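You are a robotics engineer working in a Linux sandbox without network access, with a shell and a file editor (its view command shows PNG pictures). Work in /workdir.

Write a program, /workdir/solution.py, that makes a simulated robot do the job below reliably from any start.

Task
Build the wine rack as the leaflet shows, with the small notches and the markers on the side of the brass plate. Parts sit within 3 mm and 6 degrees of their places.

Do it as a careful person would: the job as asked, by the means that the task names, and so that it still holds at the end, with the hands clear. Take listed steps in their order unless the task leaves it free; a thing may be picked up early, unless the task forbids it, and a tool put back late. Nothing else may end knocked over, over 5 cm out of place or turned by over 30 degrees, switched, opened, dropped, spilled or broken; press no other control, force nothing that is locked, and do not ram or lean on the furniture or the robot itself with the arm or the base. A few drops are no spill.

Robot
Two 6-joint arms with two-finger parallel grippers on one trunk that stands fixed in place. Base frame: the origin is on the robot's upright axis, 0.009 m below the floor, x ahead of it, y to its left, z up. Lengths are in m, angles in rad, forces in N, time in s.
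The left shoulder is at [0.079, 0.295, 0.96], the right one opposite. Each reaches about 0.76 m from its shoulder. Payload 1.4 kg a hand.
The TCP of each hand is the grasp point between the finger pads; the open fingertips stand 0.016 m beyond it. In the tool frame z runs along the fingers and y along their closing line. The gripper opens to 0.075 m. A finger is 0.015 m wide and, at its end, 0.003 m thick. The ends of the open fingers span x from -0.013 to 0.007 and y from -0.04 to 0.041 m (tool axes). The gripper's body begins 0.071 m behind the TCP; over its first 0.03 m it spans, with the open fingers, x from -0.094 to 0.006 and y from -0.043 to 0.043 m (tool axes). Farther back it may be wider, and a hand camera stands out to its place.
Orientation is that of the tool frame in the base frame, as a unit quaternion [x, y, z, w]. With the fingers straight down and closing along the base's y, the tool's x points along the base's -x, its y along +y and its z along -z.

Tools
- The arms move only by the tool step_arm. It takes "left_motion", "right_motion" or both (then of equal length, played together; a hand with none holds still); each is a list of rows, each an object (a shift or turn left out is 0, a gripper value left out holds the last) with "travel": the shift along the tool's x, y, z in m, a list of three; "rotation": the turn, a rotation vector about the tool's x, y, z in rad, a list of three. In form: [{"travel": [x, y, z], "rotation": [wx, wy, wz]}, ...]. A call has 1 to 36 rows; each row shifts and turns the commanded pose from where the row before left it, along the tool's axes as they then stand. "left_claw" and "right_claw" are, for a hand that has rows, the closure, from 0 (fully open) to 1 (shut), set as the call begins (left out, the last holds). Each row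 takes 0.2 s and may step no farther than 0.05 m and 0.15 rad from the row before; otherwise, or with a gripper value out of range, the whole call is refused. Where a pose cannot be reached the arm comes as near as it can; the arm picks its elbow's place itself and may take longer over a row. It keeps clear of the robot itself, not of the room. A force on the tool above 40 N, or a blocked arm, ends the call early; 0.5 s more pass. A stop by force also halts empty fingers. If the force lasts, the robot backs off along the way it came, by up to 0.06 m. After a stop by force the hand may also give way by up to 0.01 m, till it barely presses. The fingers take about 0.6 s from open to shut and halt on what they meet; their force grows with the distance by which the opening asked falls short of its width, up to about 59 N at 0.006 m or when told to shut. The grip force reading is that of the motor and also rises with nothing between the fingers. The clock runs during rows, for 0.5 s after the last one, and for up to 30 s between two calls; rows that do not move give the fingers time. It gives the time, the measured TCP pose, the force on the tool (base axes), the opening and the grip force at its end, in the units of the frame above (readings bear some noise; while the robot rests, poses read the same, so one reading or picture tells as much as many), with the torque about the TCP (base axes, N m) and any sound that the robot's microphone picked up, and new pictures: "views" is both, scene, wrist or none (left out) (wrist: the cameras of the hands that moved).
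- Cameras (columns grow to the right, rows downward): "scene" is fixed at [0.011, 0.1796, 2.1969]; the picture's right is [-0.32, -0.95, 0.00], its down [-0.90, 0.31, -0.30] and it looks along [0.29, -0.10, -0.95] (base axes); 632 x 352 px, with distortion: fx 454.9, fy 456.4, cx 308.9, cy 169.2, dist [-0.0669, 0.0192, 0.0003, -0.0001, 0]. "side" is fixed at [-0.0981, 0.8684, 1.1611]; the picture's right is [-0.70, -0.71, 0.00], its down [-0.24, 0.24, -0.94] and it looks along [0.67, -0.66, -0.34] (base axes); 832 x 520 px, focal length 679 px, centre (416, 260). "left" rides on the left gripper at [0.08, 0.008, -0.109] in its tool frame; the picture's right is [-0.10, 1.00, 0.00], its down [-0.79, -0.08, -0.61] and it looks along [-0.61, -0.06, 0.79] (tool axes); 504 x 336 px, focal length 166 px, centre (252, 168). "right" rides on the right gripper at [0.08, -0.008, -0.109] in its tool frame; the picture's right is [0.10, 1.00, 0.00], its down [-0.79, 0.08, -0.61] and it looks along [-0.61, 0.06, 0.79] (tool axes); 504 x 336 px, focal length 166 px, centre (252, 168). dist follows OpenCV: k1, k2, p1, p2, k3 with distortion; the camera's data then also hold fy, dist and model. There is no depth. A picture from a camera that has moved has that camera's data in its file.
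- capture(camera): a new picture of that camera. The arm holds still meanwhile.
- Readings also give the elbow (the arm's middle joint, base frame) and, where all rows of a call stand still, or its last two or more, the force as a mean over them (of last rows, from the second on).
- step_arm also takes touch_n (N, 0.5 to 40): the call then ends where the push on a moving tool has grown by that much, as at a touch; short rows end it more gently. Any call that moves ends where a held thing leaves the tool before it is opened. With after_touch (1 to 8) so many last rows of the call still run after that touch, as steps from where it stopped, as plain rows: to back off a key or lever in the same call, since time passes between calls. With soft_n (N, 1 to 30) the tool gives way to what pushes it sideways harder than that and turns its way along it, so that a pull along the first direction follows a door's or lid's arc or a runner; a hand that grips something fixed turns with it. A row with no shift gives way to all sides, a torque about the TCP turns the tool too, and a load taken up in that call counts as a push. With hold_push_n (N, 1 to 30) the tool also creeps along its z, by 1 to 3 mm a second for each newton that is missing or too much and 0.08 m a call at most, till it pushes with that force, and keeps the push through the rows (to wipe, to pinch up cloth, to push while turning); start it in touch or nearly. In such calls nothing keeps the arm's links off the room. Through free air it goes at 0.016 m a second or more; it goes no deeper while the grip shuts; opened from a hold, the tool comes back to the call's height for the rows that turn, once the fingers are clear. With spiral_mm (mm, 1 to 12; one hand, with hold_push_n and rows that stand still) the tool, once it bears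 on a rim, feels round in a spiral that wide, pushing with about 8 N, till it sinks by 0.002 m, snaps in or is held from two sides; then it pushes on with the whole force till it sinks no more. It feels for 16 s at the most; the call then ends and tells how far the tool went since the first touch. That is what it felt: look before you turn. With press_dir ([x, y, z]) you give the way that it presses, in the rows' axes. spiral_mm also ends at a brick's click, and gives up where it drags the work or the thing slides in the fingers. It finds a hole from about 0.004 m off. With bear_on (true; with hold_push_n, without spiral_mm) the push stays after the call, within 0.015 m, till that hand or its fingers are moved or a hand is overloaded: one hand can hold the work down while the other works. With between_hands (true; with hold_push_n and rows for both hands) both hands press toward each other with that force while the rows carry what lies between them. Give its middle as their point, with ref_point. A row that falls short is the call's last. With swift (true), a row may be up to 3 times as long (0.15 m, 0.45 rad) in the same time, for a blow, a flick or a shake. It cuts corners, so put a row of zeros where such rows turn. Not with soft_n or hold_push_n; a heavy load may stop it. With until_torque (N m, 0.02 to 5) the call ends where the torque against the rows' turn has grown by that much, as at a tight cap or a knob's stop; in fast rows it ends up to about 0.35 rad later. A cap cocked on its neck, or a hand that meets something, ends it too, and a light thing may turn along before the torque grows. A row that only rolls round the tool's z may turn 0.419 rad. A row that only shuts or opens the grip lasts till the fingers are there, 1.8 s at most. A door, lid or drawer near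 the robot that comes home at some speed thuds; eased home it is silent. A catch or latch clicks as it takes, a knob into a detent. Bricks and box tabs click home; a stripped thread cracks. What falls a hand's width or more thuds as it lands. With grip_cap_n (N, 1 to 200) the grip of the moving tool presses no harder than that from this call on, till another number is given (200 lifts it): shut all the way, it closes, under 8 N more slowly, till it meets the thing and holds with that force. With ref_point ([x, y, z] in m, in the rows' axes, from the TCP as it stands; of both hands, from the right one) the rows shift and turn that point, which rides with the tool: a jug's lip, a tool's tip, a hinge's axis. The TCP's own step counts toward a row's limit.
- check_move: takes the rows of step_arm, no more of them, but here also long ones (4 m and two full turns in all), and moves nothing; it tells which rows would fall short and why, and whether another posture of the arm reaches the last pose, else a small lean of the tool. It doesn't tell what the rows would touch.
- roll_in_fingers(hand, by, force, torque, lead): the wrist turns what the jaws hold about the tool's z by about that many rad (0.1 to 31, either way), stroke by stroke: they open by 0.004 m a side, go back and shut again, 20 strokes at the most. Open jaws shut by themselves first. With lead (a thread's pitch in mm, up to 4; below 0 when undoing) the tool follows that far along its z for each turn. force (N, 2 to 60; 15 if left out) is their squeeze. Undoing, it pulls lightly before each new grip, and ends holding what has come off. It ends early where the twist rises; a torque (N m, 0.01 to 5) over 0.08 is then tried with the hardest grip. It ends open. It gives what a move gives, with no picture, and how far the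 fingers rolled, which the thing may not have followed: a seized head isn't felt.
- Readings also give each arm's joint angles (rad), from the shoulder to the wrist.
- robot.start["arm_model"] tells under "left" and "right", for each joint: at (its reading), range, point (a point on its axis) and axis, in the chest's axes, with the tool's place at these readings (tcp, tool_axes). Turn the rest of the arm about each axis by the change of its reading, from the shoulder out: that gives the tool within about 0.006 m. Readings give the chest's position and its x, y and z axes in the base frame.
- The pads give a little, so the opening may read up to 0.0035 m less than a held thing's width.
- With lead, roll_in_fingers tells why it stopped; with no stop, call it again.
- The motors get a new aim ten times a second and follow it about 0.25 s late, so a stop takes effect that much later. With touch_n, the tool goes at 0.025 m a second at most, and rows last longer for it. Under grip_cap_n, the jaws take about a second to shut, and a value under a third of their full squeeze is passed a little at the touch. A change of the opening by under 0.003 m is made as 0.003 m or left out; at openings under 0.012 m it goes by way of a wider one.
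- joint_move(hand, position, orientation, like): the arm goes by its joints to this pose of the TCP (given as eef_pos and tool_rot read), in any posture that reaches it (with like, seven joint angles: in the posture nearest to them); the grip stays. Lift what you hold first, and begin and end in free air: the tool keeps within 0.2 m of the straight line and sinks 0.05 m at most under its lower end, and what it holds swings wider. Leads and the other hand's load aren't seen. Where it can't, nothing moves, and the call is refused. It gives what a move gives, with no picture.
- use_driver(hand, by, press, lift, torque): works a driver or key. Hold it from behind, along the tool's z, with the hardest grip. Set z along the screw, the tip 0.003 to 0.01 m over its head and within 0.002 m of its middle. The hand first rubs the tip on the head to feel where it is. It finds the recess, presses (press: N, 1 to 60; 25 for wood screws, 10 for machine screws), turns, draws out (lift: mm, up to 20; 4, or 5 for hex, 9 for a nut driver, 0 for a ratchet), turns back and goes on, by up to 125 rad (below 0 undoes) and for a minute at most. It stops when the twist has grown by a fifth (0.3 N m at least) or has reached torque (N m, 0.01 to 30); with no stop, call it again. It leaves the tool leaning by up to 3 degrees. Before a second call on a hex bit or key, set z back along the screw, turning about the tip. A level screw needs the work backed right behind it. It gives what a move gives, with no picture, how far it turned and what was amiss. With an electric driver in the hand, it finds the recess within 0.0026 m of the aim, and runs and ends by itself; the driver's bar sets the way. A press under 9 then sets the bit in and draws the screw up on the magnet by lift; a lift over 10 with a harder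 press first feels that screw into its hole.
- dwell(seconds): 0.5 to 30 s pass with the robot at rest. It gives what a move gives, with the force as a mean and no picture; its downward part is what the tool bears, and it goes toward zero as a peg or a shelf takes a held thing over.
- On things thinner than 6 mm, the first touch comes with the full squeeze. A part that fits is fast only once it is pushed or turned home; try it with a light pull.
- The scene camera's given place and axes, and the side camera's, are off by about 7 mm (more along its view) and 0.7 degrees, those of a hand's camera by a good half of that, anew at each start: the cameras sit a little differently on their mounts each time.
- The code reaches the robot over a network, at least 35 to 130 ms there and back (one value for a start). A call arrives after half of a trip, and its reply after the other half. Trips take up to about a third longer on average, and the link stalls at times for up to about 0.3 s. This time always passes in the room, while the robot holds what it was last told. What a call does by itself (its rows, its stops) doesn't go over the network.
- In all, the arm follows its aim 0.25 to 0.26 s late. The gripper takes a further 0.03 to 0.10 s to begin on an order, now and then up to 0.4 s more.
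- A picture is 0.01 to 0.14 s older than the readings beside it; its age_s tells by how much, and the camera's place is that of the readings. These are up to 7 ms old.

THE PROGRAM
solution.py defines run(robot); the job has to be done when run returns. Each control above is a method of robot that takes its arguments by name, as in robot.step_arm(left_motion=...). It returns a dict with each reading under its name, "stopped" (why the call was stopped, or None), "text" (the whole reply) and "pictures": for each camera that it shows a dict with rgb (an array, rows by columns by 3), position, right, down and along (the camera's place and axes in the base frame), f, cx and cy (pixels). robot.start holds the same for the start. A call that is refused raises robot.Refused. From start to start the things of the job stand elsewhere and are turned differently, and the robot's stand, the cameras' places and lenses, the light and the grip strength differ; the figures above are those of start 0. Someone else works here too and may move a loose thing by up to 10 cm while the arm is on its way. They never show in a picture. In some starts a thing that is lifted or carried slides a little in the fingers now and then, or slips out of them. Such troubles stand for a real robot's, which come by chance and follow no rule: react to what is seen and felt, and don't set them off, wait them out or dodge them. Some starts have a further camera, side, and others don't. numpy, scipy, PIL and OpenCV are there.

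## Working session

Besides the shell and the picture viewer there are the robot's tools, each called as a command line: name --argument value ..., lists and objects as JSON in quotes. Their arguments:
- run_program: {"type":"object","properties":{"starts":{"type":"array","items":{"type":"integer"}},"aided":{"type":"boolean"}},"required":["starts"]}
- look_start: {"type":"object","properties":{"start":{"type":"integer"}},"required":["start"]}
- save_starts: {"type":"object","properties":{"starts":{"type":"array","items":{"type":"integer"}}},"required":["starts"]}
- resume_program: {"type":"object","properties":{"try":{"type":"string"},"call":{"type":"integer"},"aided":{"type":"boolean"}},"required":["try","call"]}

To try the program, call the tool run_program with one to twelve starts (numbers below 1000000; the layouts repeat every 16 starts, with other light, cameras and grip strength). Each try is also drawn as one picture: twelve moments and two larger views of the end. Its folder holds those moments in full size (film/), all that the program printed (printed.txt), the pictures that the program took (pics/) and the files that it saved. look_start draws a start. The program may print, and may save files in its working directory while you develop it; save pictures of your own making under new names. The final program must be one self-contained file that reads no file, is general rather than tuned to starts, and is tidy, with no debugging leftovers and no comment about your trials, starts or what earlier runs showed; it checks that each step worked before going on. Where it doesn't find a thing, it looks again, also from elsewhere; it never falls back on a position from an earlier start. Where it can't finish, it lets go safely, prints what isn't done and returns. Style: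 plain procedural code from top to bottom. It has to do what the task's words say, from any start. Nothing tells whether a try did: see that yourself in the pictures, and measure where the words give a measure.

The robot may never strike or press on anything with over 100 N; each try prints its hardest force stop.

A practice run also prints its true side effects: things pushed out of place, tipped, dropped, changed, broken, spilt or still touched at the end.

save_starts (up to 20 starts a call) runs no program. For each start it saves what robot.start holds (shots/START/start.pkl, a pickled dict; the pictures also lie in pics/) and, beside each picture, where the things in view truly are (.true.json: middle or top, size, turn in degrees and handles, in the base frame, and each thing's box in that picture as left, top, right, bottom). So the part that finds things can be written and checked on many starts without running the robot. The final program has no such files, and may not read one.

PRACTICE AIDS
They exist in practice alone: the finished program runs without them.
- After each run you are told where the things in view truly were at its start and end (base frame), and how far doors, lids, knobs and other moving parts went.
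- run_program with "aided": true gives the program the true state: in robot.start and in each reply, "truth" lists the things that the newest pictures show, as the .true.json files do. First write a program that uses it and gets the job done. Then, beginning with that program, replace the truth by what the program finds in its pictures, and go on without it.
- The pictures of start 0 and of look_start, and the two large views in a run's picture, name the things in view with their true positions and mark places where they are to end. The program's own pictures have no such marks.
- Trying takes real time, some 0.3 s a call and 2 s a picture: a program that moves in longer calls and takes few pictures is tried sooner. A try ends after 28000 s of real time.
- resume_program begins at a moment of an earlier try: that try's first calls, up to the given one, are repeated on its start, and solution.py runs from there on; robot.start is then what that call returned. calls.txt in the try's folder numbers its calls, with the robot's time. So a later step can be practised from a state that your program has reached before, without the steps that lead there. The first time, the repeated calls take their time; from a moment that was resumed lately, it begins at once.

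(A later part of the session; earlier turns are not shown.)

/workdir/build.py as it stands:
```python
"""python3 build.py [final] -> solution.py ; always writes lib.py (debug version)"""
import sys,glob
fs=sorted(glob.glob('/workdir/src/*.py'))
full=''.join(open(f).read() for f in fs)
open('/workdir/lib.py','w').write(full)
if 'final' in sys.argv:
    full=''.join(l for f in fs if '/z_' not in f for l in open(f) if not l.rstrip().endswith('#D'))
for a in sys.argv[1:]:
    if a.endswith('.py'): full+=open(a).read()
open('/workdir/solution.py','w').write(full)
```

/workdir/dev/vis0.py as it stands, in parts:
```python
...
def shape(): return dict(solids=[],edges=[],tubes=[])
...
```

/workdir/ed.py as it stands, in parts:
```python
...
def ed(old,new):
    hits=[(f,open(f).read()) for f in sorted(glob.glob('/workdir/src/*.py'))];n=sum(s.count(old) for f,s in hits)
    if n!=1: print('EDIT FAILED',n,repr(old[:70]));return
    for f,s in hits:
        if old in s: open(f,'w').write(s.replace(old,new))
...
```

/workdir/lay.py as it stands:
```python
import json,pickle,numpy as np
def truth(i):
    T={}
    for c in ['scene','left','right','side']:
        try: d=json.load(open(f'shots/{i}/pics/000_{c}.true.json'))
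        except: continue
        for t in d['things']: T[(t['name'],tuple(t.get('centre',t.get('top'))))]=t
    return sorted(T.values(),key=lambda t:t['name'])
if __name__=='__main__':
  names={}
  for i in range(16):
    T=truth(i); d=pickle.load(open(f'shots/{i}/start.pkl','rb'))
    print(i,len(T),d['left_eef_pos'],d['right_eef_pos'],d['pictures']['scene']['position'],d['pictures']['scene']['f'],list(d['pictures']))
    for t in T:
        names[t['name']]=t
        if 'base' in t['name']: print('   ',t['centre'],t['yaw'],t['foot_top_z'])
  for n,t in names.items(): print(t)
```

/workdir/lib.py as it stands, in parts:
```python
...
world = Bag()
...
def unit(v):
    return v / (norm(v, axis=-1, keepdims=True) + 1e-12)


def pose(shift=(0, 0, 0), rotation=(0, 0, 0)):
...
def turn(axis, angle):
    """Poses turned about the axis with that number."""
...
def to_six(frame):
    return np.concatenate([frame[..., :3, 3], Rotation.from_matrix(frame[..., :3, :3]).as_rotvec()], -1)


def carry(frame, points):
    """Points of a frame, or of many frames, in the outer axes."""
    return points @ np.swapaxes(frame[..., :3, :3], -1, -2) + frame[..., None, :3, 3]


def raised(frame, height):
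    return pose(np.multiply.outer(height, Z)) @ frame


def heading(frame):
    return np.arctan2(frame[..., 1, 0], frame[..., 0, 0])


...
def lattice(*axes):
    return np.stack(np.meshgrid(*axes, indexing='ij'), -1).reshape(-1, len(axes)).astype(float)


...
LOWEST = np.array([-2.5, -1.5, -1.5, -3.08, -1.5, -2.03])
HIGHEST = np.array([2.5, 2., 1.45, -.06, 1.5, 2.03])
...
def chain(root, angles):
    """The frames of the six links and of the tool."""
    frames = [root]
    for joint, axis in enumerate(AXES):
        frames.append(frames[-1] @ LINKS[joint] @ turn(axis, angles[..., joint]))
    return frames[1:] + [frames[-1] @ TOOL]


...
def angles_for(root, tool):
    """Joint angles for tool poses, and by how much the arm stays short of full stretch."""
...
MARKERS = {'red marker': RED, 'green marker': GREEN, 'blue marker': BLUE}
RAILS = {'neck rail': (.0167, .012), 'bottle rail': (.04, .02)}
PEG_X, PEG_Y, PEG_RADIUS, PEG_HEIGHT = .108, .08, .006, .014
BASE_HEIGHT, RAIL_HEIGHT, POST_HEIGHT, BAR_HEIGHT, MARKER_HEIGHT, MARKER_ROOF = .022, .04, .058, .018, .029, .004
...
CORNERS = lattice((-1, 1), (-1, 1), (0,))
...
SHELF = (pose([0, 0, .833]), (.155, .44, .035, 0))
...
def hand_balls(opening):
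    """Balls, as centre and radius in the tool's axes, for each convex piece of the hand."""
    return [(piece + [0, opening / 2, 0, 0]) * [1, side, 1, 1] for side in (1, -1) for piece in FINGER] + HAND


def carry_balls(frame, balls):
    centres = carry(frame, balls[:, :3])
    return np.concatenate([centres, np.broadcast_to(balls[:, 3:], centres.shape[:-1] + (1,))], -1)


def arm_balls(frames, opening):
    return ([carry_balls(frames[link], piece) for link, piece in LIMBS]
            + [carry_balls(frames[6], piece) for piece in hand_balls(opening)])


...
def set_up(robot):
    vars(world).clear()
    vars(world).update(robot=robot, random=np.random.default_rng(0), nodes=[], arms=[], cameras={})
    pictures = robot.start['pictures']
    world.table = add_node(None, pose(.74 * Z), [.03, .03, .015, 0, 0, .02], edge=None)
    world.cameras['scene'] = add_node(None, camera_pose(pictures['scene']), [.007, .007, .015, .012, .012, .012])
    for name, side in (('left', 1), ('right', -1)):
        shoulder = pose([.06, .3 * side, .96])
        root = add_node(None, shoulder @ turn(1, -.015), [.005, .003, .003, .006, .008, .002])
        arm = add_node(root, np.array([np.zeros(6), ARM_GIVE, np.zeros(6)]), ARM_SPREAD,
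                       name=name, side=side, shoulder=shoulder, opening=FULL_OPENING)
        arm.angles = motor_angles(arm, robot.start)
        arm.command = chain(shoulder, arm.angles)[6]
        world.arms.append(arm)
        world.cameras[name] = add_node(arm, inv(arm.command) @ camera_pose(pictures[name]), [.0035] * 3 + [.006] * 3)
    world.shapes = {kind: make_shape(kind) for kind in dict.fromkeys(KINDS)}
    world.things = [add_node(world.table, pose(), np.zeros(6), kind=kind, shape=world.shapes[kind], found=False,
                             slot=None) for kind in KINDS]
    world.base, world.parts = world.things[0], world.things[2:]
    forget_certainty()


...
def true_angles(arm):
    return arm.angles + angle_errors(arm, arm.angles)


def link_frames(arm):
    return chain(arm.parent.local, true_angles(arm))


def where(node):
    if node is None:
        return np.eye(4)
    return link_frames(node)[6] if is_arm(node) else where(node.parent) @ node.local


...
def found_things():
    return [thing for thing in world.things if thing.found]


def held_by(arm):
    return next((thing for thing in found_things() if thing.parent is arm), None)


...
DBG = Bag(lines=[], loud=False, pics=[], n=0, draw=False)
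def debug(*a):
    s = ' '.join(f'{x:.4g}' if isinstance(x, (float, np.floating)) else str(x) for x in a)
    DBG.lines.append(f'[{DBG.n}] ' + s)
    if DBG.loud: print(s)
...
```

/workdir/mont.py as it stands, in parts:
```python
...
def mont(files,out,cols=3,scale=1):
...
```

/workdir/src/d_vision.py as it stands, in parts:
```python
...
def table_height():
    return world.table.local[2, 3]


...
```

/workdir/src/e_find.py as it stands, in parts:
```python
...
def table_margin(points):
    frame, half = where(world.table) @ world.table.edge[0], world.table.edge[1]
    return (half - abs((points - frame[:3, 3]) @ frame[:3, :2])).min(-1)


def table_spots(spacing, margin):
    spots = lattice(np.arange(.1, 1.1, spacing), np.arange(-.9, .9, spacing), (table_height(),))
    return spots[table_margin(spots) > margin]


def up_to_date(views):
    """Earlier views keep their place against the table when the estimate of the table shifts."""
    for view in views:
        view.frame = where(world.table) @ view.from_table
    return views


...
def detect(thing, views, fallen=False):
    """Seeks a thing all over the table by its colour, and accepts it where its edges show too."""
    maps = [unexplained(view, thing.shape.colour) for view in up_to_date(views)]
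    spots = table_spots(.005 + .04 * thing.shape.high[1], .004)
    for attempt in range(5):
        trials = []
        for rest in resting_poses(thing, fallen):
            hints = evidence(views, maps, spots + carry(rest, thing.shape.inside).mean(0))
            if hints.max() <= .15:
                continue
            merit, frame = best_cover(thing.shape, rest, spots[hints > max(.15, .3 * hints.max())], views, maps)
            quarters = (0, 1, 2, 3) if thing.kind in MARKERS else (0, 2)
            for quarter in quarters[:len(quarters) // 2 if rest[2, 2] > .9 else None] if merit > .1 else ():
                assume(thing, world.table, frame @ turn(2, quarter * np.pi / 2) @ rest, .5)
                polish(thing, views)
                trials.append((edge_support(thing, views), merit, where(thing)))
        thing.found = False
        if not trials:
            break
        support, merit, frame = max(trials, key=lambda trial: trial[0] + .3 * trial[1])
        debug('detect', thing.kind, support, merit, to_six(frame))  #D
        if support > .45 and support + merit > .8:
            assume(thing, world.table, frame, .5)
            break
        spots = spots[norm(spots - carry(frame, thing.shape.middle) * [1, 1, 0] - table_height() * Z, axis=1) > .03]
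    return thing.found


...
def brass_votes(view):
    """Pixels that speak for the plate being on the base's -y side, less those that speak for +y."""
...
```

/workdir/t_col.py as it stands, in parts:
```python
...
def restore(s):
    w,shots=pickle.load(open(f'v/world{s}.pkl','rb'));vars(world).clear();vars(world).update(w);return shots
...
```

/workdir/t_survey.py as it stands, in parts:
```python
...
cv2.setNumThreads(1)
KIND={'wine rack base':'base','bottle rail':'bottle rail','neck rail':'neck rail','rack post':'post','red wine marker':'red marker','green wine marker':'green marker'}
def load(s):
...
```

```bash
cd /workdir && python3 - <<'EOF'
from ed import *
ed("if support > .45 and support + merit > .8:","if support > .52 - .25 * merit:")
EOF
cat > src/f_plan.py <<'EOF'


# ---------------------------------------------------------------- planning

FAR = .04


def rack_slots():
    """Each part's place on the base, in the leaflet's steps. The brass plate is on the base's -y side."""
    steps = []
    for level, marker in enumerate(MARKERS):
        foot = BASE_HEIGHT + level * (RAIL_HEIGHT + POST_HEIGHT)
        top = foot + RAIL_HEIGHT
        steps.append([('neck rail', pose([0, -PEG_Y, foot])), ('bottle rail', pose([0, PEG_Y, foot]))])
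        steps.append([(marker, pose([0, -PEG_Y, top + MARKER_ROOF - MARKER_HEIGHT]))])
        if level < 2:
            steps.append([('post', pose(corner * [PEG_X, PEG_Y, 0] + top * Z)) for corner in CORNERS])
        else:
            steps.append([('top bar', pose([x, 0, top], np.pi / 2 * Z)) for x in (-PEG_X, PEG_X)])
    return [Bag(step=number, kind=kind, local=local) for number, step in enumerate(steps) for kind, local in step]


def symmetries(kind):
    count = 24 if kind in ('post', 'base') else 2
    return turn(2, np.arange(count) * 2 * np.pi / count)


def grasps_of(kind):
    """The ways to hold a part. Only those with a finite mounting cost can press it home."""
    grasps = []

    def add(spot, tilts, width, mounting=(1, 0), extra=0, spin=0, back=0):
        for tilt in tilts:
            local = pose(spot, spin * Z) @ turn(1, np.pi - np.radians(tilt)) @ pose(-back * Z)
            cost = .4 * (tilt / 45) ** 2 if mounting[0] <= tilt <= mounting[1] else np.inf
            grasps.append(Bag(local=local, width=width, extra=extra, mounting=cost))

    if kind == 'base':
        add((0, 0, .009), range(0, 56, 5), 2 * PEG_RADIUS, back=.011)
    elif kind == 'post':
        add((0, 0, .04), range(-48, 65, 8), .024, (-48, 56))
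        add((0, 0, .035), (-90, -70, 75, 90), .024, back=.006)
    elif kind in MARKERS:
        add((0, 0, .021), range(-48, 49, 8), .0305, (-48, 40))
    elif kind in RAILS:
        add((0, 0, .028), range(-48, 49, 8), .024, (-48, 32))
        add((-.095, 0, .028), range(0, 49, 12), .024, extra=1)
    else:
        add((0, 0, .01), range(-48, 41, 8), .024, (-48, 32), back=.009)
        add((-.06, 0, .01), range(0, 41, 10), .024, extra=1, back=.009)
    return grasps


def blocks_of(placed):
    """Blocks for pairs of shape and pose: each one's pose, half sizes and rounding."""
    blocks = [(frame @ local, size) for shape, frame in placed for local, size in shape.blocks]
    return np.reshape([block[0] for block in blocks], (-1, 4, 4)), np.reshape([block[1] for block in blocks], (-1, 4))


def obstacles(*ignored):
    placed = [(thing.shape, where(thing)) for thing in found_things() if not any(thing is other for other in ignored)]
    return blocks_of(placed + [(Bag(blocks=[SHELF]), np.eye(4))])


def clearance(balls, blocks):
    """The least gap between each set of balls and the blocks, FAR at the most."""
    frames, sizes = blocks
    flat, middles = balls.reshape(-1, 4), frames[:, :3, 3]
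    gaps = np.full(len(flat), FAR)
    extents = (abs(frames[:, :3, :3]) * sizes[:, None, :3]).sum(2) + sizes[:, 3:] + FAR
    lows, highs = (flat[:, :3] - flat[:, 3:]).T.copy(), (flat[:, :3] + flat[:, 3:]).T.copy()
    for frame, size, low, high in zip(frames, sizes, middles - extents, middles + extents):
        near = np.flatnonzero((lows[1] < high[1]) & (highs[1] > low[1]) & (lows[2] < high[2]))
        near = near[(lows[0, near] < high[0]) & (highs[0, near] > low[0])]
        beyond = abs((flat[near, :3] - frame[:3, 3]) @ frame[:3, :3]) - size[:3]
        aside = np.hypot(*np.maximum(beyond[:, :2], 0).T) + np.minimum(beyond[:, :2].max(1), 0) - size[3]
        distance = np.hypot(np.maximum(aside, 0), np.maximum(beyond[:, 2], 0))
        distance += np.minimum(np.maximum(aside, beyond[:, 2]), 0)
        gaps[near] = np.minimum(gaps[near], distance - flat[near, 3])
    return gaps.reshape(balls.shape[:-1]).min(-1)


def ball_gap(balls, others):
    centres, more = balls[..., :3], np.swapaxes(others, -1, -2)
    squares = (centres ** 2).sum(-1, keepdims=True) + (more[..., :3, :] ** 2).sum(-2, keepdims=True)
    gaps = np.sqrt(abs(squares - 2 * centres @ more[..., :3, :])) - balls[..., 3:] - more[..., 3:, :]
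    return gaps.min((-1, -2))


def strain(arm, tools):
    """Joint angles for tool poses, and a cost that grows toward the arm's limits and is infinite beyond."""
    angles, slack = angles_for(arm.parent.local, tools)
    margin = np.minimum(angles - arm.local[0] - LOWEST, HIGHEST - angles + arm.local[0]).min(-1)
    costs = .012 / np.maximum(slack, 1e-3) + .06 / np.maximum(margin, 1e-3) + .3 * (angles[..., 4] / 1.1) ** 4
    return angles, np.where((slack > .003) & (margin > .07), costs, np.inf)


def tool_costs(arm, tools, opening, blocks, lift):
    """The cost of bringing the open hand down to each tool pose from a little above it."""
    angles, costs = strain(arm, tools)
    costs = np.maximum(costs, strain(arm, raised(tools, lift))[1] / 2).ravel()
    usable = np.flatnonzero(np.isfinite(costs))
    for some in np.array_split(usable, len(usable) // 3000 + 1):
        pieces = arm_balls(chain(arm.parent.local, angles.reshape(-1, 6)[some]), opening)
        balls = np.concatenate(pieces[1:], -2)
        floor = (balls[..., 2] - 1.2 * balls[..., 3]).min(-1) - table_height()
        gap = np.minimum(clearance(balls * [1, 1, 1, 1.15], blocks), ball_gap(pieces[-1], np.concatenate(pieces[:2], -2)))
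        costs[some] += np.where((gap > .002) & (floor > 0), .006 / np.maximum(gap, .002), np.inf)
    return costs.reshape(tools.shape[:-2])


def holds_at(part, frames, blocks, mounting=False):
    """For each pose of a part, each arm and each grasp: the least cost, and the tool's pose for it."""
    grasps = grasps_of(part.kind)
    tools = frames[:, None, None] @ (symmetries(part.kind) @ np.array([grasp.local for grasp in grasps])[:, None])
    costs = np.stack([tool_costs(arm, tools, approach_opening(grasps[0]), blocks, .03 if mounting else .06)
                      for arm in world.arms], 1)
    tools = np.take_along_axis(tools[:, None], costs.argmin(-1)[..., None, None, None], 3)[:, :, :, 0]
    return costs.min(-1) + [grasp.mounting if mounting else grasp.extra for grasp in grasps], tools


def approach_opening(grasp):
    return grasp.width + .018


def free_places(part, rest, count):
    """Poses on the table with room around them, outside what is kept free."""
    spots = table_spots(.01, .04)
    reach = np.min([norm(spots[:, :2] - arm.shoulder[:2, 3], axis=1) for arm in world.arms], 0)
    spots = spots[(reach < .6) & (spots[:, 0] > .22)]
    frames = pose(spots[world.random.integers(len(spots), size=25 * count)],
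                  world.random.uniform(0, 2 * np.pi, (25 * count, 1)) * Z) @ rest
    balls = carry_balls(frames, part.shape.balls[::2])
    room = np.minimum(clearance(balls, obstacles(part)), clearance(balls, world.reserved))
    return frames[(room > .03) & (table_margin(balls[..., :3]).min(1) > .025)][:count]


def slot_frames(slots, base):
    return base @ np.array([slot.local for slot in slots])


def plan_move(part, slots, rack, must_rest=False):
    """The first move of the cheapest way to bring a part to one of the slots, by way of the table if need be."""
    blocks, grasps = obstacles(part), grasps_of(part.kind)
    start, start_tools = holds_at(part, where(part)[None], blocks)
    goal, goal_tools = holds_at(part, slot_frames(slots, world.site), rack, True)
    onward, tools, resting = goal, goal_tools, must_rest or (start + goal).min() > 5
    if resting:
        rests = [pose()] + ([] if is_upright(part) else [pose(-where(part)[:3, 3] * [1, 1, 0] - table_height() * Z) @ where(part)])
        places = np.concatenate([free_places(part, rest, 120 if part.kind == 'post' else 500) for rest in rests])
        between, between_tools = holds_at(part, places, blocks)
        remaining = goal.min(0)
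        for stop in range(3):
            from_place = 2.5 + (between + remaining).min((1, 2))
            remaining = np.minimum(remaining, (between + from_place[:, None, None]).min(0, initial=np.inf))
        from_place = np.minimum(from_place, 20 if must_rest else np.inf) + 2 * norm(places[:, :3, 3] - where(part)[:3, 3], axis=1)
        detour = between + from_place[:, None, None]
        resting = must_rest or (start + detour).min(initial=np.inf) < (start + goal).min()
        if resting:
            onward, tools = detour, between_tools
    costs = start + onward
    if not np.isfinite(costs).any():
        return None
    place, arm, grasp = np.unravel_index(costs.argmin(), costs.shape)
    return Bag(part=part, arm=world.arms[arm], grasp=grasps[grasp], pick=start_tools[0, arm, grasp],
               drop=tools[place, arm, grasp], slot=None if resting else slots[place], cost=costs.min())


def is_upright(thing):
    return where(thing)[2, 2] > .9


def rack_before(slot, base):
    """The blocks of the rack as it stands when that slot's step begins."""
    return blocks_of([(world.base.shape, base)] + [(world.shapes[other.kind], base @ other.local)
                                                   for other in world.slots if other.step < slot.step])


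def slot_costs(slot, sites):
    """For each pose of the base, the least cost of mounting that slot's part."""
    grasps = [grasp for grasp in grasps_of(slot.kind) if np.isfinite(grasp.mounting)]
    tools = slot.local @ symmetries(slot.kind)[:, None] @ np.array([grasp.local for grasp in grasps])
    hand = np.vstack(hand_balls(approach_opening(grasps[0]))) * [1, 1, 1, 1.15]
    gaps = clearance(carry_balls(tools, hand), rack_before(slot, np.eye(4)))
    fixed = (.006 / np.maximum(gaps, .002) + [grasp.mounting for grasp in grasps])[gaps > .003]
    supply = np.mean([where(part)[1, 3] for part in world.parts if part.kind == slot.kind and part.found] or [0])
    costs = []
    for arm in world.arms:
        placed = sites[:, None] @ tools[gaps > .003]
        effort = np.maximum(strain(arm, placed)[1], strain(arm, raised(placed, .04))[1] / 2)
        costs.append((effort + fixed).min(1) + (.6 if slot.kind in RAILS and supply * arm.side < -.1 else 0))
    return np.min(costs, 0)


def slide_path(first, last, count):
    shares = np.linspace(0, 1, count)[:, None]
    swing = heading(inv(first) @ last)[..., None, None]
    return pose(shares * (last - first)[..., None, :3, 3]) @ first @ pose(rotation=shares * swing * Z)


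def choose_site():
    """Where the base should stand: every slot in easy reach, and few parts in the way."""
    base = where(world.base)
    grid = lattice(np.arange(.3, .58, .015), np.arange(-.2, .21, .025), np.radians(np.arange(-90, 91, 7.5)))
    sites = np.concatenate([base[None], pose(np.c_[grid[:, :2], np.full(len(grid), base[2, 3])], (grid[:, 2:] + heading(base)) * Z)])
    sites = sites[table_margin(carry(sites, CORNERS * world.base.shape.high)).min(1) > 0]
    fixed = blocks_of([(Bag(blocks=[SHELF]), pose(.03 * X - .05 * Z))]
                      + [(thing.shape, where(thing)) for thing in found_things() if thing.kind == 'leaflet'])
    paths = slide_path(base, sites, 7)
    gaps = clearance(carry_balls(paths, world.base.shape.balls[::8]), fixed)
    clear = gaps.min(1) >= np.minimum(gaps[:, 0] - .002, .015)
    sites, backs = sites[clear], inv(paths[clear])
    totals = 2 * norm(sites[:, :3, 3] - base[:3, 3], axis=1) + .3 * abs(heading(inv(base) @ sites))
    for part in world.parts:
        if part.found:
            points = carry(backs, carry(where(part), np.outer(np.linspace(-1, 1, 5), X) * part.shape.high))
            totals += .35 * ((abs(points[..., :2]) - world.base.shape.high[:2]).max(-1).min((1, 2)) < .03)
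    for slot in world.slots[::-1]:
        totals += .25 * slot_costs(slot, sites) ** 2
        best = np.argsort(totals)[:max(100, len(sites) // 2)]
        sites, totals = sites[best], totals[best]
    debug('site', to_six(base), to_six(sites[0]), totals[0], np.round([slot_costs(slot, sites[:1])[0] for slot in world.slots], 1))  #D
    return sites[0]


def plan_slide(path, blocks):
    """The pegs and grasps by which the two hands can draw the base farthest along a path."""
    grasps = grasps_of('base')
    local = (pose(CORNERS * [PEG_X, PEG_Y, 0] + BASE_HEIGHT * Z)[:, None, None] @ symmetries('base')[:, None]
             @ np.array([grasp.local for grasp in grasps])).reshape(4, -1, 4, 4)
    options = []
    for arm in world.arms:
        costs = np.maximum.accumulate(tool_costs(arm, path[:, None, None] @ local, .035, blocks, .05))
        worth = np.minimum(costs, 20).sum(0)
        options.append([Bag(peg=peg, local=local[peg, index], cost=worth[peg, index],
                            steps=np.isfinite(costs[:, peg, index]).sum(),
                            balls=carry_balls(local[peg, index], np.vstack(hand_balls(.035)[2:])))
                        for peg in range(4) for index in np.argsort(worth[peg])[:12]])
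    pairs = [(left, right) for left in options[0] for right in options[1]
             if left.peg != right.peg and ball_gap(left.balls, right.balls) > .035]
    return min(pairs, key=lambda pair: pair[0].cost + pair[1].cost - 40 * min(pair[0].steps, pair[1].steps), default=None)


def other_arm(arm):
    return world.arms[arm.side > 0]


def route_gaps(arm, angles, opening):
    """The least gap that the arm, with what it holds, leaves to anything at each set of joint angles."""
    frames, held, other = chain(arm.parent.local, angles), held_by(arm), other_arm(arm)
    pieces = arm_balls(frames, opening)
    outlying = np.concatenate([pieces[-1]] + ([carry_balls(frames[6] @ held.local, held.shape.balls)] if held else []), -2)
    balls = np.concatenate(pieces[1:-1] + [outlying], -2)
    bulky = np.vstack([piece[piece[:, 3] > .012] for piece in arm_balls(link_frames(other), other.opening)])
    return np.min([clearance(balls, obstacles(held)), (balls[..., 2] - balls[..., 3]).min(-1) - table_height(),
                   ball_gap(balls[..., ::3, :], bulky) - .03,
                   ball_gap(outlying[..., 3::3, :], np.concatenate(pieces[:2], -2)) + .01], 0)


def plan_route(arm, goal, opening):
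    """Joint angles to pass through on a short way to the goal that keeps clear of everything."""
    ends = np.array([true_angles(arm), goal])
    tools, end_gaps = chain(arm.parent.local, ends)[6], route_gaps(arm, ends, opening)
    inward = unit((arm.shoulder[:3, 3] - tools[:, :3, 3]) * [1, 1, 0])
    rises, pulls = world.random.random((2, 1500, 2, 1)) ** 2
    shifts = .3 * rises * Z + .25 * pulls ** 2 * inward + world.random.normal(size=(1500, 2, 3)) * .03 * pulls
    vias, costs = strain(arm, pose(shifts) @ tools)
    vias = vias[np.isfinite(costs).all(1)]
    middles = vias.mean(1) + world.random.random((len(vias), 1)) ** 3 * [0, -.9, 0, .6, 0, 0]
    routes = np.stack([0 * middles + ends[0], vias[:, 0], np.clip(middles, LOWEST + .15, HIGHEST - .15), vias[:, 1], 0 * middles + goal], 1)
    routes = np.concatenate([np.linspace(*ends, 5)[None], routes])
    lengths = norm(np.diff(routes, axis=1) * [.4, .4, .3, .15, .1, .05], axis=2).sum(1)
    best, best_cost = None, np.inf
    for batch in np.split(np.argsort(lengths), [1, 30, 100, 200, 400, 700, 1000]):
        batch = batch[world.random.permutation(len(batch))[:30]]
        if not len(batch) or lengths[batch].min() > best_cost:
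            break
        angles = np.concatenate([np.linspace(routes[batch, leg], routes[batch, leg + 1], 11, axis=1)[:, 1:] for leg in range(4)], 1)
        from_ends = norm(chain(arm.parent.local, angles)[6][..., None, :3, 3] - tools[:, :3, 3], axis=-1)
        wanted = np.minimum((end_gaps - .002 + .15 * from_ends).min(-1), .03)
        lack = np.maximum(wanted - route_gaps(arm, angles, opening), 0).max(1)
        costs = np.where(lack < .012, lengths[batch] + 25 * lack, np.inf)
        if costs.min() < best_cost:
            best, best_cost = routes[batch[costs.argmin()]], costs.min()
    return best
EOF
python3 - <<'EOF'
from ed import *
ed("""    world.base, world.parts = world.things[0], world.things[2:]
""","""    world.base, world.parts = world.things[0], world.things[2:]
    world.slots, world.reserved = rack_slots(), blocks_of([])
""")
EOF
python3 build.py; (python3 t_survey.py 20 26 > v/o1.txt 2>&1 & python3 t_survey.py 31 > v/o2.txt 2>&1; wait; cat v/o1.txt v/o2.txt | cut -d' ' -f1,2,7-)
cat > t_site.py <<'EOF'
from t_col import *
def prep(s):
    shots=restore(s);world.slots,world.reserved=rack_slots(),blocks_of([])
    if sum(brass_votes(v) for v in up_to_date([v for r,v in shots]))<0: world.base.local=world.base.local@turn(2,np.pi)
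def top(extra=[]):
    im=np.full((330,560,3),255,np.uint8);uv=lambda p:np.int32(np.c_[280-p[:,1]*370,345-p[:,0]*370])
    f,h=world.table.edge;cv2.polylines(im,[uv(carry(where(world.table)@f,CORNERS[[0,1,3,2]]*[*h,0]))],True,(200,150,100))
    cols=[(128,128,128),(255,200,100),(0,160,255),(150,230,255),(30,60,130),(0,0,0),(0,0,255),(0,200,0),(255,0,0),(200,200,200)]
    for t in found_things(): cv2.fillConvexPoly(im,cv2.convexHull(uv(carry(where(t),t.shape.edges[:,:3]))),cols[t.shape.colour])
    for f in extra: cv2.polylines(im,[uv(carry(f,CORNERS[[0,1,3,2]]*[.13,.1,0]))],False,(255,0,255),2)
    for a in world.arms: cv2.circle(im,tuple(uv(a.shoulder[None,:3,3])[0].tolist()),int(.49*370),(0,200,0))
    return im
if __name__=='__main__':
  ims=[]
  for s in range(16,32):
    prep(s);t=time.time();S=choose_site();print(s,f'{time.time()-t:.0f}s',S[:2,3],np.degrees(heading(S)).round(),DBG.lines[-1].split(']')[-2]);ims.append(top([S]))
  mont(ims,'v/a.png',4,.85)
EOF
python3 t_site.py
```

```text
20 19s  0.092] yaw [0, 0] brass 221 -0 missing [] med [-2.7 -0.2  1.5] max 1.1  -0.1312  0.1304 1
26 19s 0.074 -0.076] yaw [0, 0] brass 157 -8 missing [] med [-1.4  1.4  4.9] max 2.1  -0.1202  0.0925 6
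detect base  0.164   0.74    0.      0.     -1.4515]
detect leaflet  0.1161  0.74    0.      0.     -0.013 ]
detect neck 0.3332 -0.1688  0.74   -0.     -0.     -3.1407]
detect neck 0.4167 -0.0343  0.74    0.      0.      3.0673]
detect neck 0.4223 -0.1085  0.74    0.      0.      0.1108]
detect bottle 0.3558 0.74   0.     0.     0.0712]
detect bottle 0.4032 0.74   0.     0.     0.0117]
detect bottle 0.4004  0.4553  0.74    0.      0.     -0.0411]
detect top 0.5196  0.5995  0.74   -0.     -0.     -2.12  ]
detect top 0.4025 -0.3328  0.74   -0.     -0.     -1.6861]
detect post  0.4298  0.74   -0.     -0.     -2.4959]
detect post  0.432   0.74   -0.     -0.     -2.7231]
detect post 0.74   0.     0.     2.2231]
detect post  0.4264  0.74   -0.     -0.     -1.5771]
detect post  0.4226  0.74   -0.     -0.     -2.2013]
detect post  0.4255  0.74    0.      0.     -1.5676]
detect post 0.74   0.     0.     3.1189]
detect post 0.74   0.     0.     1.7782]
detect post  0.4184  0.74   -0.     -0.     -1.7036]
detect post 0.74   0.     0.     1.8652]
detect post  0.74   0.     0.     2.4968]
detect post  0.4305  0.74    0.      0.     -1.361 ]
detect post   0.4275  0.74    0.      0.     -1.5394]
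detect post 0.74   0.     0.     1.83  ]
detect post  0.4233  0.74   -0.     -0.     -2.0984]
detect post  0.4319  0.74   -0.     -0.     -2.7089]
detect post  0.4246  0.74   -0.     -0.     -2.2241]
detect post  0.4242  0.74   -0.     -0.     -2.2032]
detect post  0.4262  0.74    0.      0.     -1.555 ]
detect post  0.4321  0.74   -0.     -0.     -2.7597]
detect post  0.4249  0.74   -0.     -0.     -1.6034]
detect post  0.4245  0.74   -0.     -0.     -1.5741]
detect post 0.74   0.     0.     3.1064]
detect post  0.4235  0.74   -0.     -0.     -2.218 ]
detect post  0.417   0.74   -0.     -0.     -2.2169]
detect post  0.4269  0.74   -0.     -0.     -1.5752]
detect post  0.4279  0.74   -0.     -0.     -2.5987]
detect post  0.4196  0.74   -0.     -0.     -2.5568]
detect post  0.4316  0.74   -0.     -0.     -2.8057]
detect post  0.4275  0.74    0.      0.     -1.5576]
detect post  0.4247  0.74   -0.     -0.     -1.576 ]
detect post   0.4221  0.74   -0.     -0.     -2.2149]
detect post  0.4266  0.74   -0.     -0.     -1.5819]
detect post   0.4306  0.74   -0.     -0.     -2.972 ]
detect post  0.4164  0.74   -0.     -0.     -1.6644]
detect post  0.4279  0.74   -0.     -0.     -2.6067]
detect post  0.4316  0.74   -0.     -0.     -2.7531]
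detect post  0.4305  0.74   -0.     -0.     -2.9124]
detect post  0.4165  0.74   -0.     -0.     -1.654 ]
detect post  0.417   0.74   -0.     -0.     -1.6634]
detect red 0.2756  0.2194  0.74    0.      0.     -1.2552]
detect green 0.2192  0.4115  0.74    0.      0.     -0.3066]
detect blue 0.101  0.74   0.     0.     2.6212]
rails [-0.1527 0.1229  0.1372  0.1605]
detect base 0.7454 0.     0.     1.6974]
detect leaflet  0.1071  0.7454  0.      0.     -0.0166]
detect neck 0.4345 -0.0425  0.7454  0.      0.      3.0621]
detect neck 0.3506 -0.1757  0.7454  0.      0.      0.0086]
detect neck 0.439  -0.1161  0.7454  0.      0.      0.1135]
detect bottle 0.4139  0.3447  0.7454 -0.     -0.     -3.0747]
detect bottle 0.4439 0.7454 0.     0.     3.1142]
detect bottle 0.3921 0.7454 0.     0.     0.0184]
detect top 0.4187 -0.3406  0.7454 -0.     -0.     -1.6884]
detect top 0.5374  0.5877  0.7454 -0.     -0.     -2.1153]
detect post -0.2989  0.7454  0.      0.     -0.2997]
detect post -0.2942  0.7454  0.      0.      2.6719]
detect post  0.1434  0.7454  0.      0.     -1.403 ]
detect post 0.7454 0.     0.     2.1225]
detect post 0.7454 0.     0.     1.6291]
detect post 0.476  0.7454 0.     0.     1.7554]
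detect post 0.7454 0.     0.     1.1081]
detect post 0.7454 0.     0.     2.8139]
detect red  0.2097 0.7454 0.     0.     1.8972]
detect green 0.2382  0.4011  0.7454  0.      0.     -0.2703]
detect blue 0.0909 0.7454 0.     0.     2.6116]
rails [-0.1509  0.138   0.1636]
rails [-0.1515    0.1331  0.1593]
31 17s -0.047 -0.032] yaw [-1, -1] brass 153 -9 missing [] med [-6.1  1.9  0.1] max 1.4  -0.1028  0.12   0
16 1s [0.39  0.125] -81.0  3.953 [0.8 0.8 0.7 0.5 0.6 0.5 0.7 0.5 0.6 0.7 0.5 0.6 0.6 0.8 0.7 0.9 0.9 0.5 0.7
17 1s [0.405 0.025] -76.0  4.261 [0.7 0.8 0.7 0.5 0.6 0.5 0.7 0.4 0.6 0.8 0.6 0.6 0.6 0.8 0.7 0.9 0.9 0.5 0.6
18 1s [0.435 0.075] -89.0  4.611 [0.8 0.9 0.7 0.5 0.6 0.6 0.7 0.5 0.7 0.7 0.6 0.7 0.6 0.8 0.8 1.1 0.9 0.5 0.8
19 1s [ 0.345 -0.025] -83.0  3.482 [0.6 0.8 0.7 0.5 0.5 0.5 0.5 0.3 0.5 0.7 0.6 0.6 0.5 0.6 0.5 0.8 0.8 0.6 0.5
20 1s [ 0.435 -0.15 ] -99.0  4.635 [0.7 0.8 0.7 0.5 0.7 0.5 0.6 0.3 0.6 0.7 0.6 0.8 0.5 0.7 0.5 1.  0.9 0.9 0.5
21 1s [ 0.405 -0.   ] -75.0  2.857 [0.7 0.8 0.7 0.5 0.5 0.5 0.7 0.4 0.5 0.8 0.5 0.6 0.6 0.7 0.6 0.7 0.9 0.5 0.6
22 1s [ 0.405 -0.05 ] -106.0  4.291 [0.7 1.4 0.7 0.5 0.7 0.5 0.5 0.4 1.1 0.7 0.6 0.8 0.5 0.6 0.5 1.3 0.9 0.6 0.5
23 1s [0.435 0.1  ] -85.0  5.416 [0.8 0.9 0.7 0.5 0.6 0.5 0.8 0.6 0.7 0.7 0.6 0.7 0.6 0.9 0.9 1.6 0.9 0.5 0.9
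24 1s [ 0.39 -0.05] -65.0  3.471 [0.6 0.8 0.7 0.5 0.6 0.5 0.6 0.3 0.6 0.7 0.6 0.6 0.6 0.7 0.6 1.  1.  0.7 0.5
25 1s [0.405 0.075] -79.0  3.408 [0.8 0.8 0.7 0.5 0.5 0.5 0.7 0.5 0.5 0.7 0.5 0.6 0.6 0.8 0.7 0.8 0.9 0.5 0.6
26 1s [0.375 0.1  ] -92.0  4.465 [0.8 0.8 0.7 0.5 0.5 0.5 0.7 0.5 0.5 0.7 0.5 0.6 0.6 0.7 0.6 0.7 0.9 0.5 0.7
27 1s [ 0.39  -0.125] -97.0  5.874 [0.7 1.4 0.7 0.5 0.7 0.5 0.6 0.4 1.2 0.7 0.6 0.8 0.6 0.7 0.5 1.7 0.9 0.8 0.5
28 1s [0.39  0.075] -87.0  3.094 [0.8 0.9 0.7 0.5 0.6 0.5 0.7 0.5 0.6 0.7 0.6 0.7 0.6 0.8 0.6 1.  0.9 0.5 0.7
29 1s [ 0.435 -0.025] -49.0  4.035 [0.7 0.8 0.7 0.5 0.5 0.6 0.8 0.4 0.5 0.8 0.6 0.6 0.6 0.9 1.2 0.7 1.  0.7 0.8
30 1s [0.42 0.15] -81.0  4.006 [0.9 0.8 0.7 0.5 0.5 0.5 0.7 0.6 0.5 0.7 0.5 0.6 0.6 0.8 1.  0.8 0.8 0.5 0.7
31 1s [0.375 0.125] -68.0  3.407 [0.8 0.7 0.7 0.5 0.5 0.5 0.7 0.5 0.5 0.7 0.6 0.6 0.6 0.8 0.8 0.6 0.9 0.5 0.7
```

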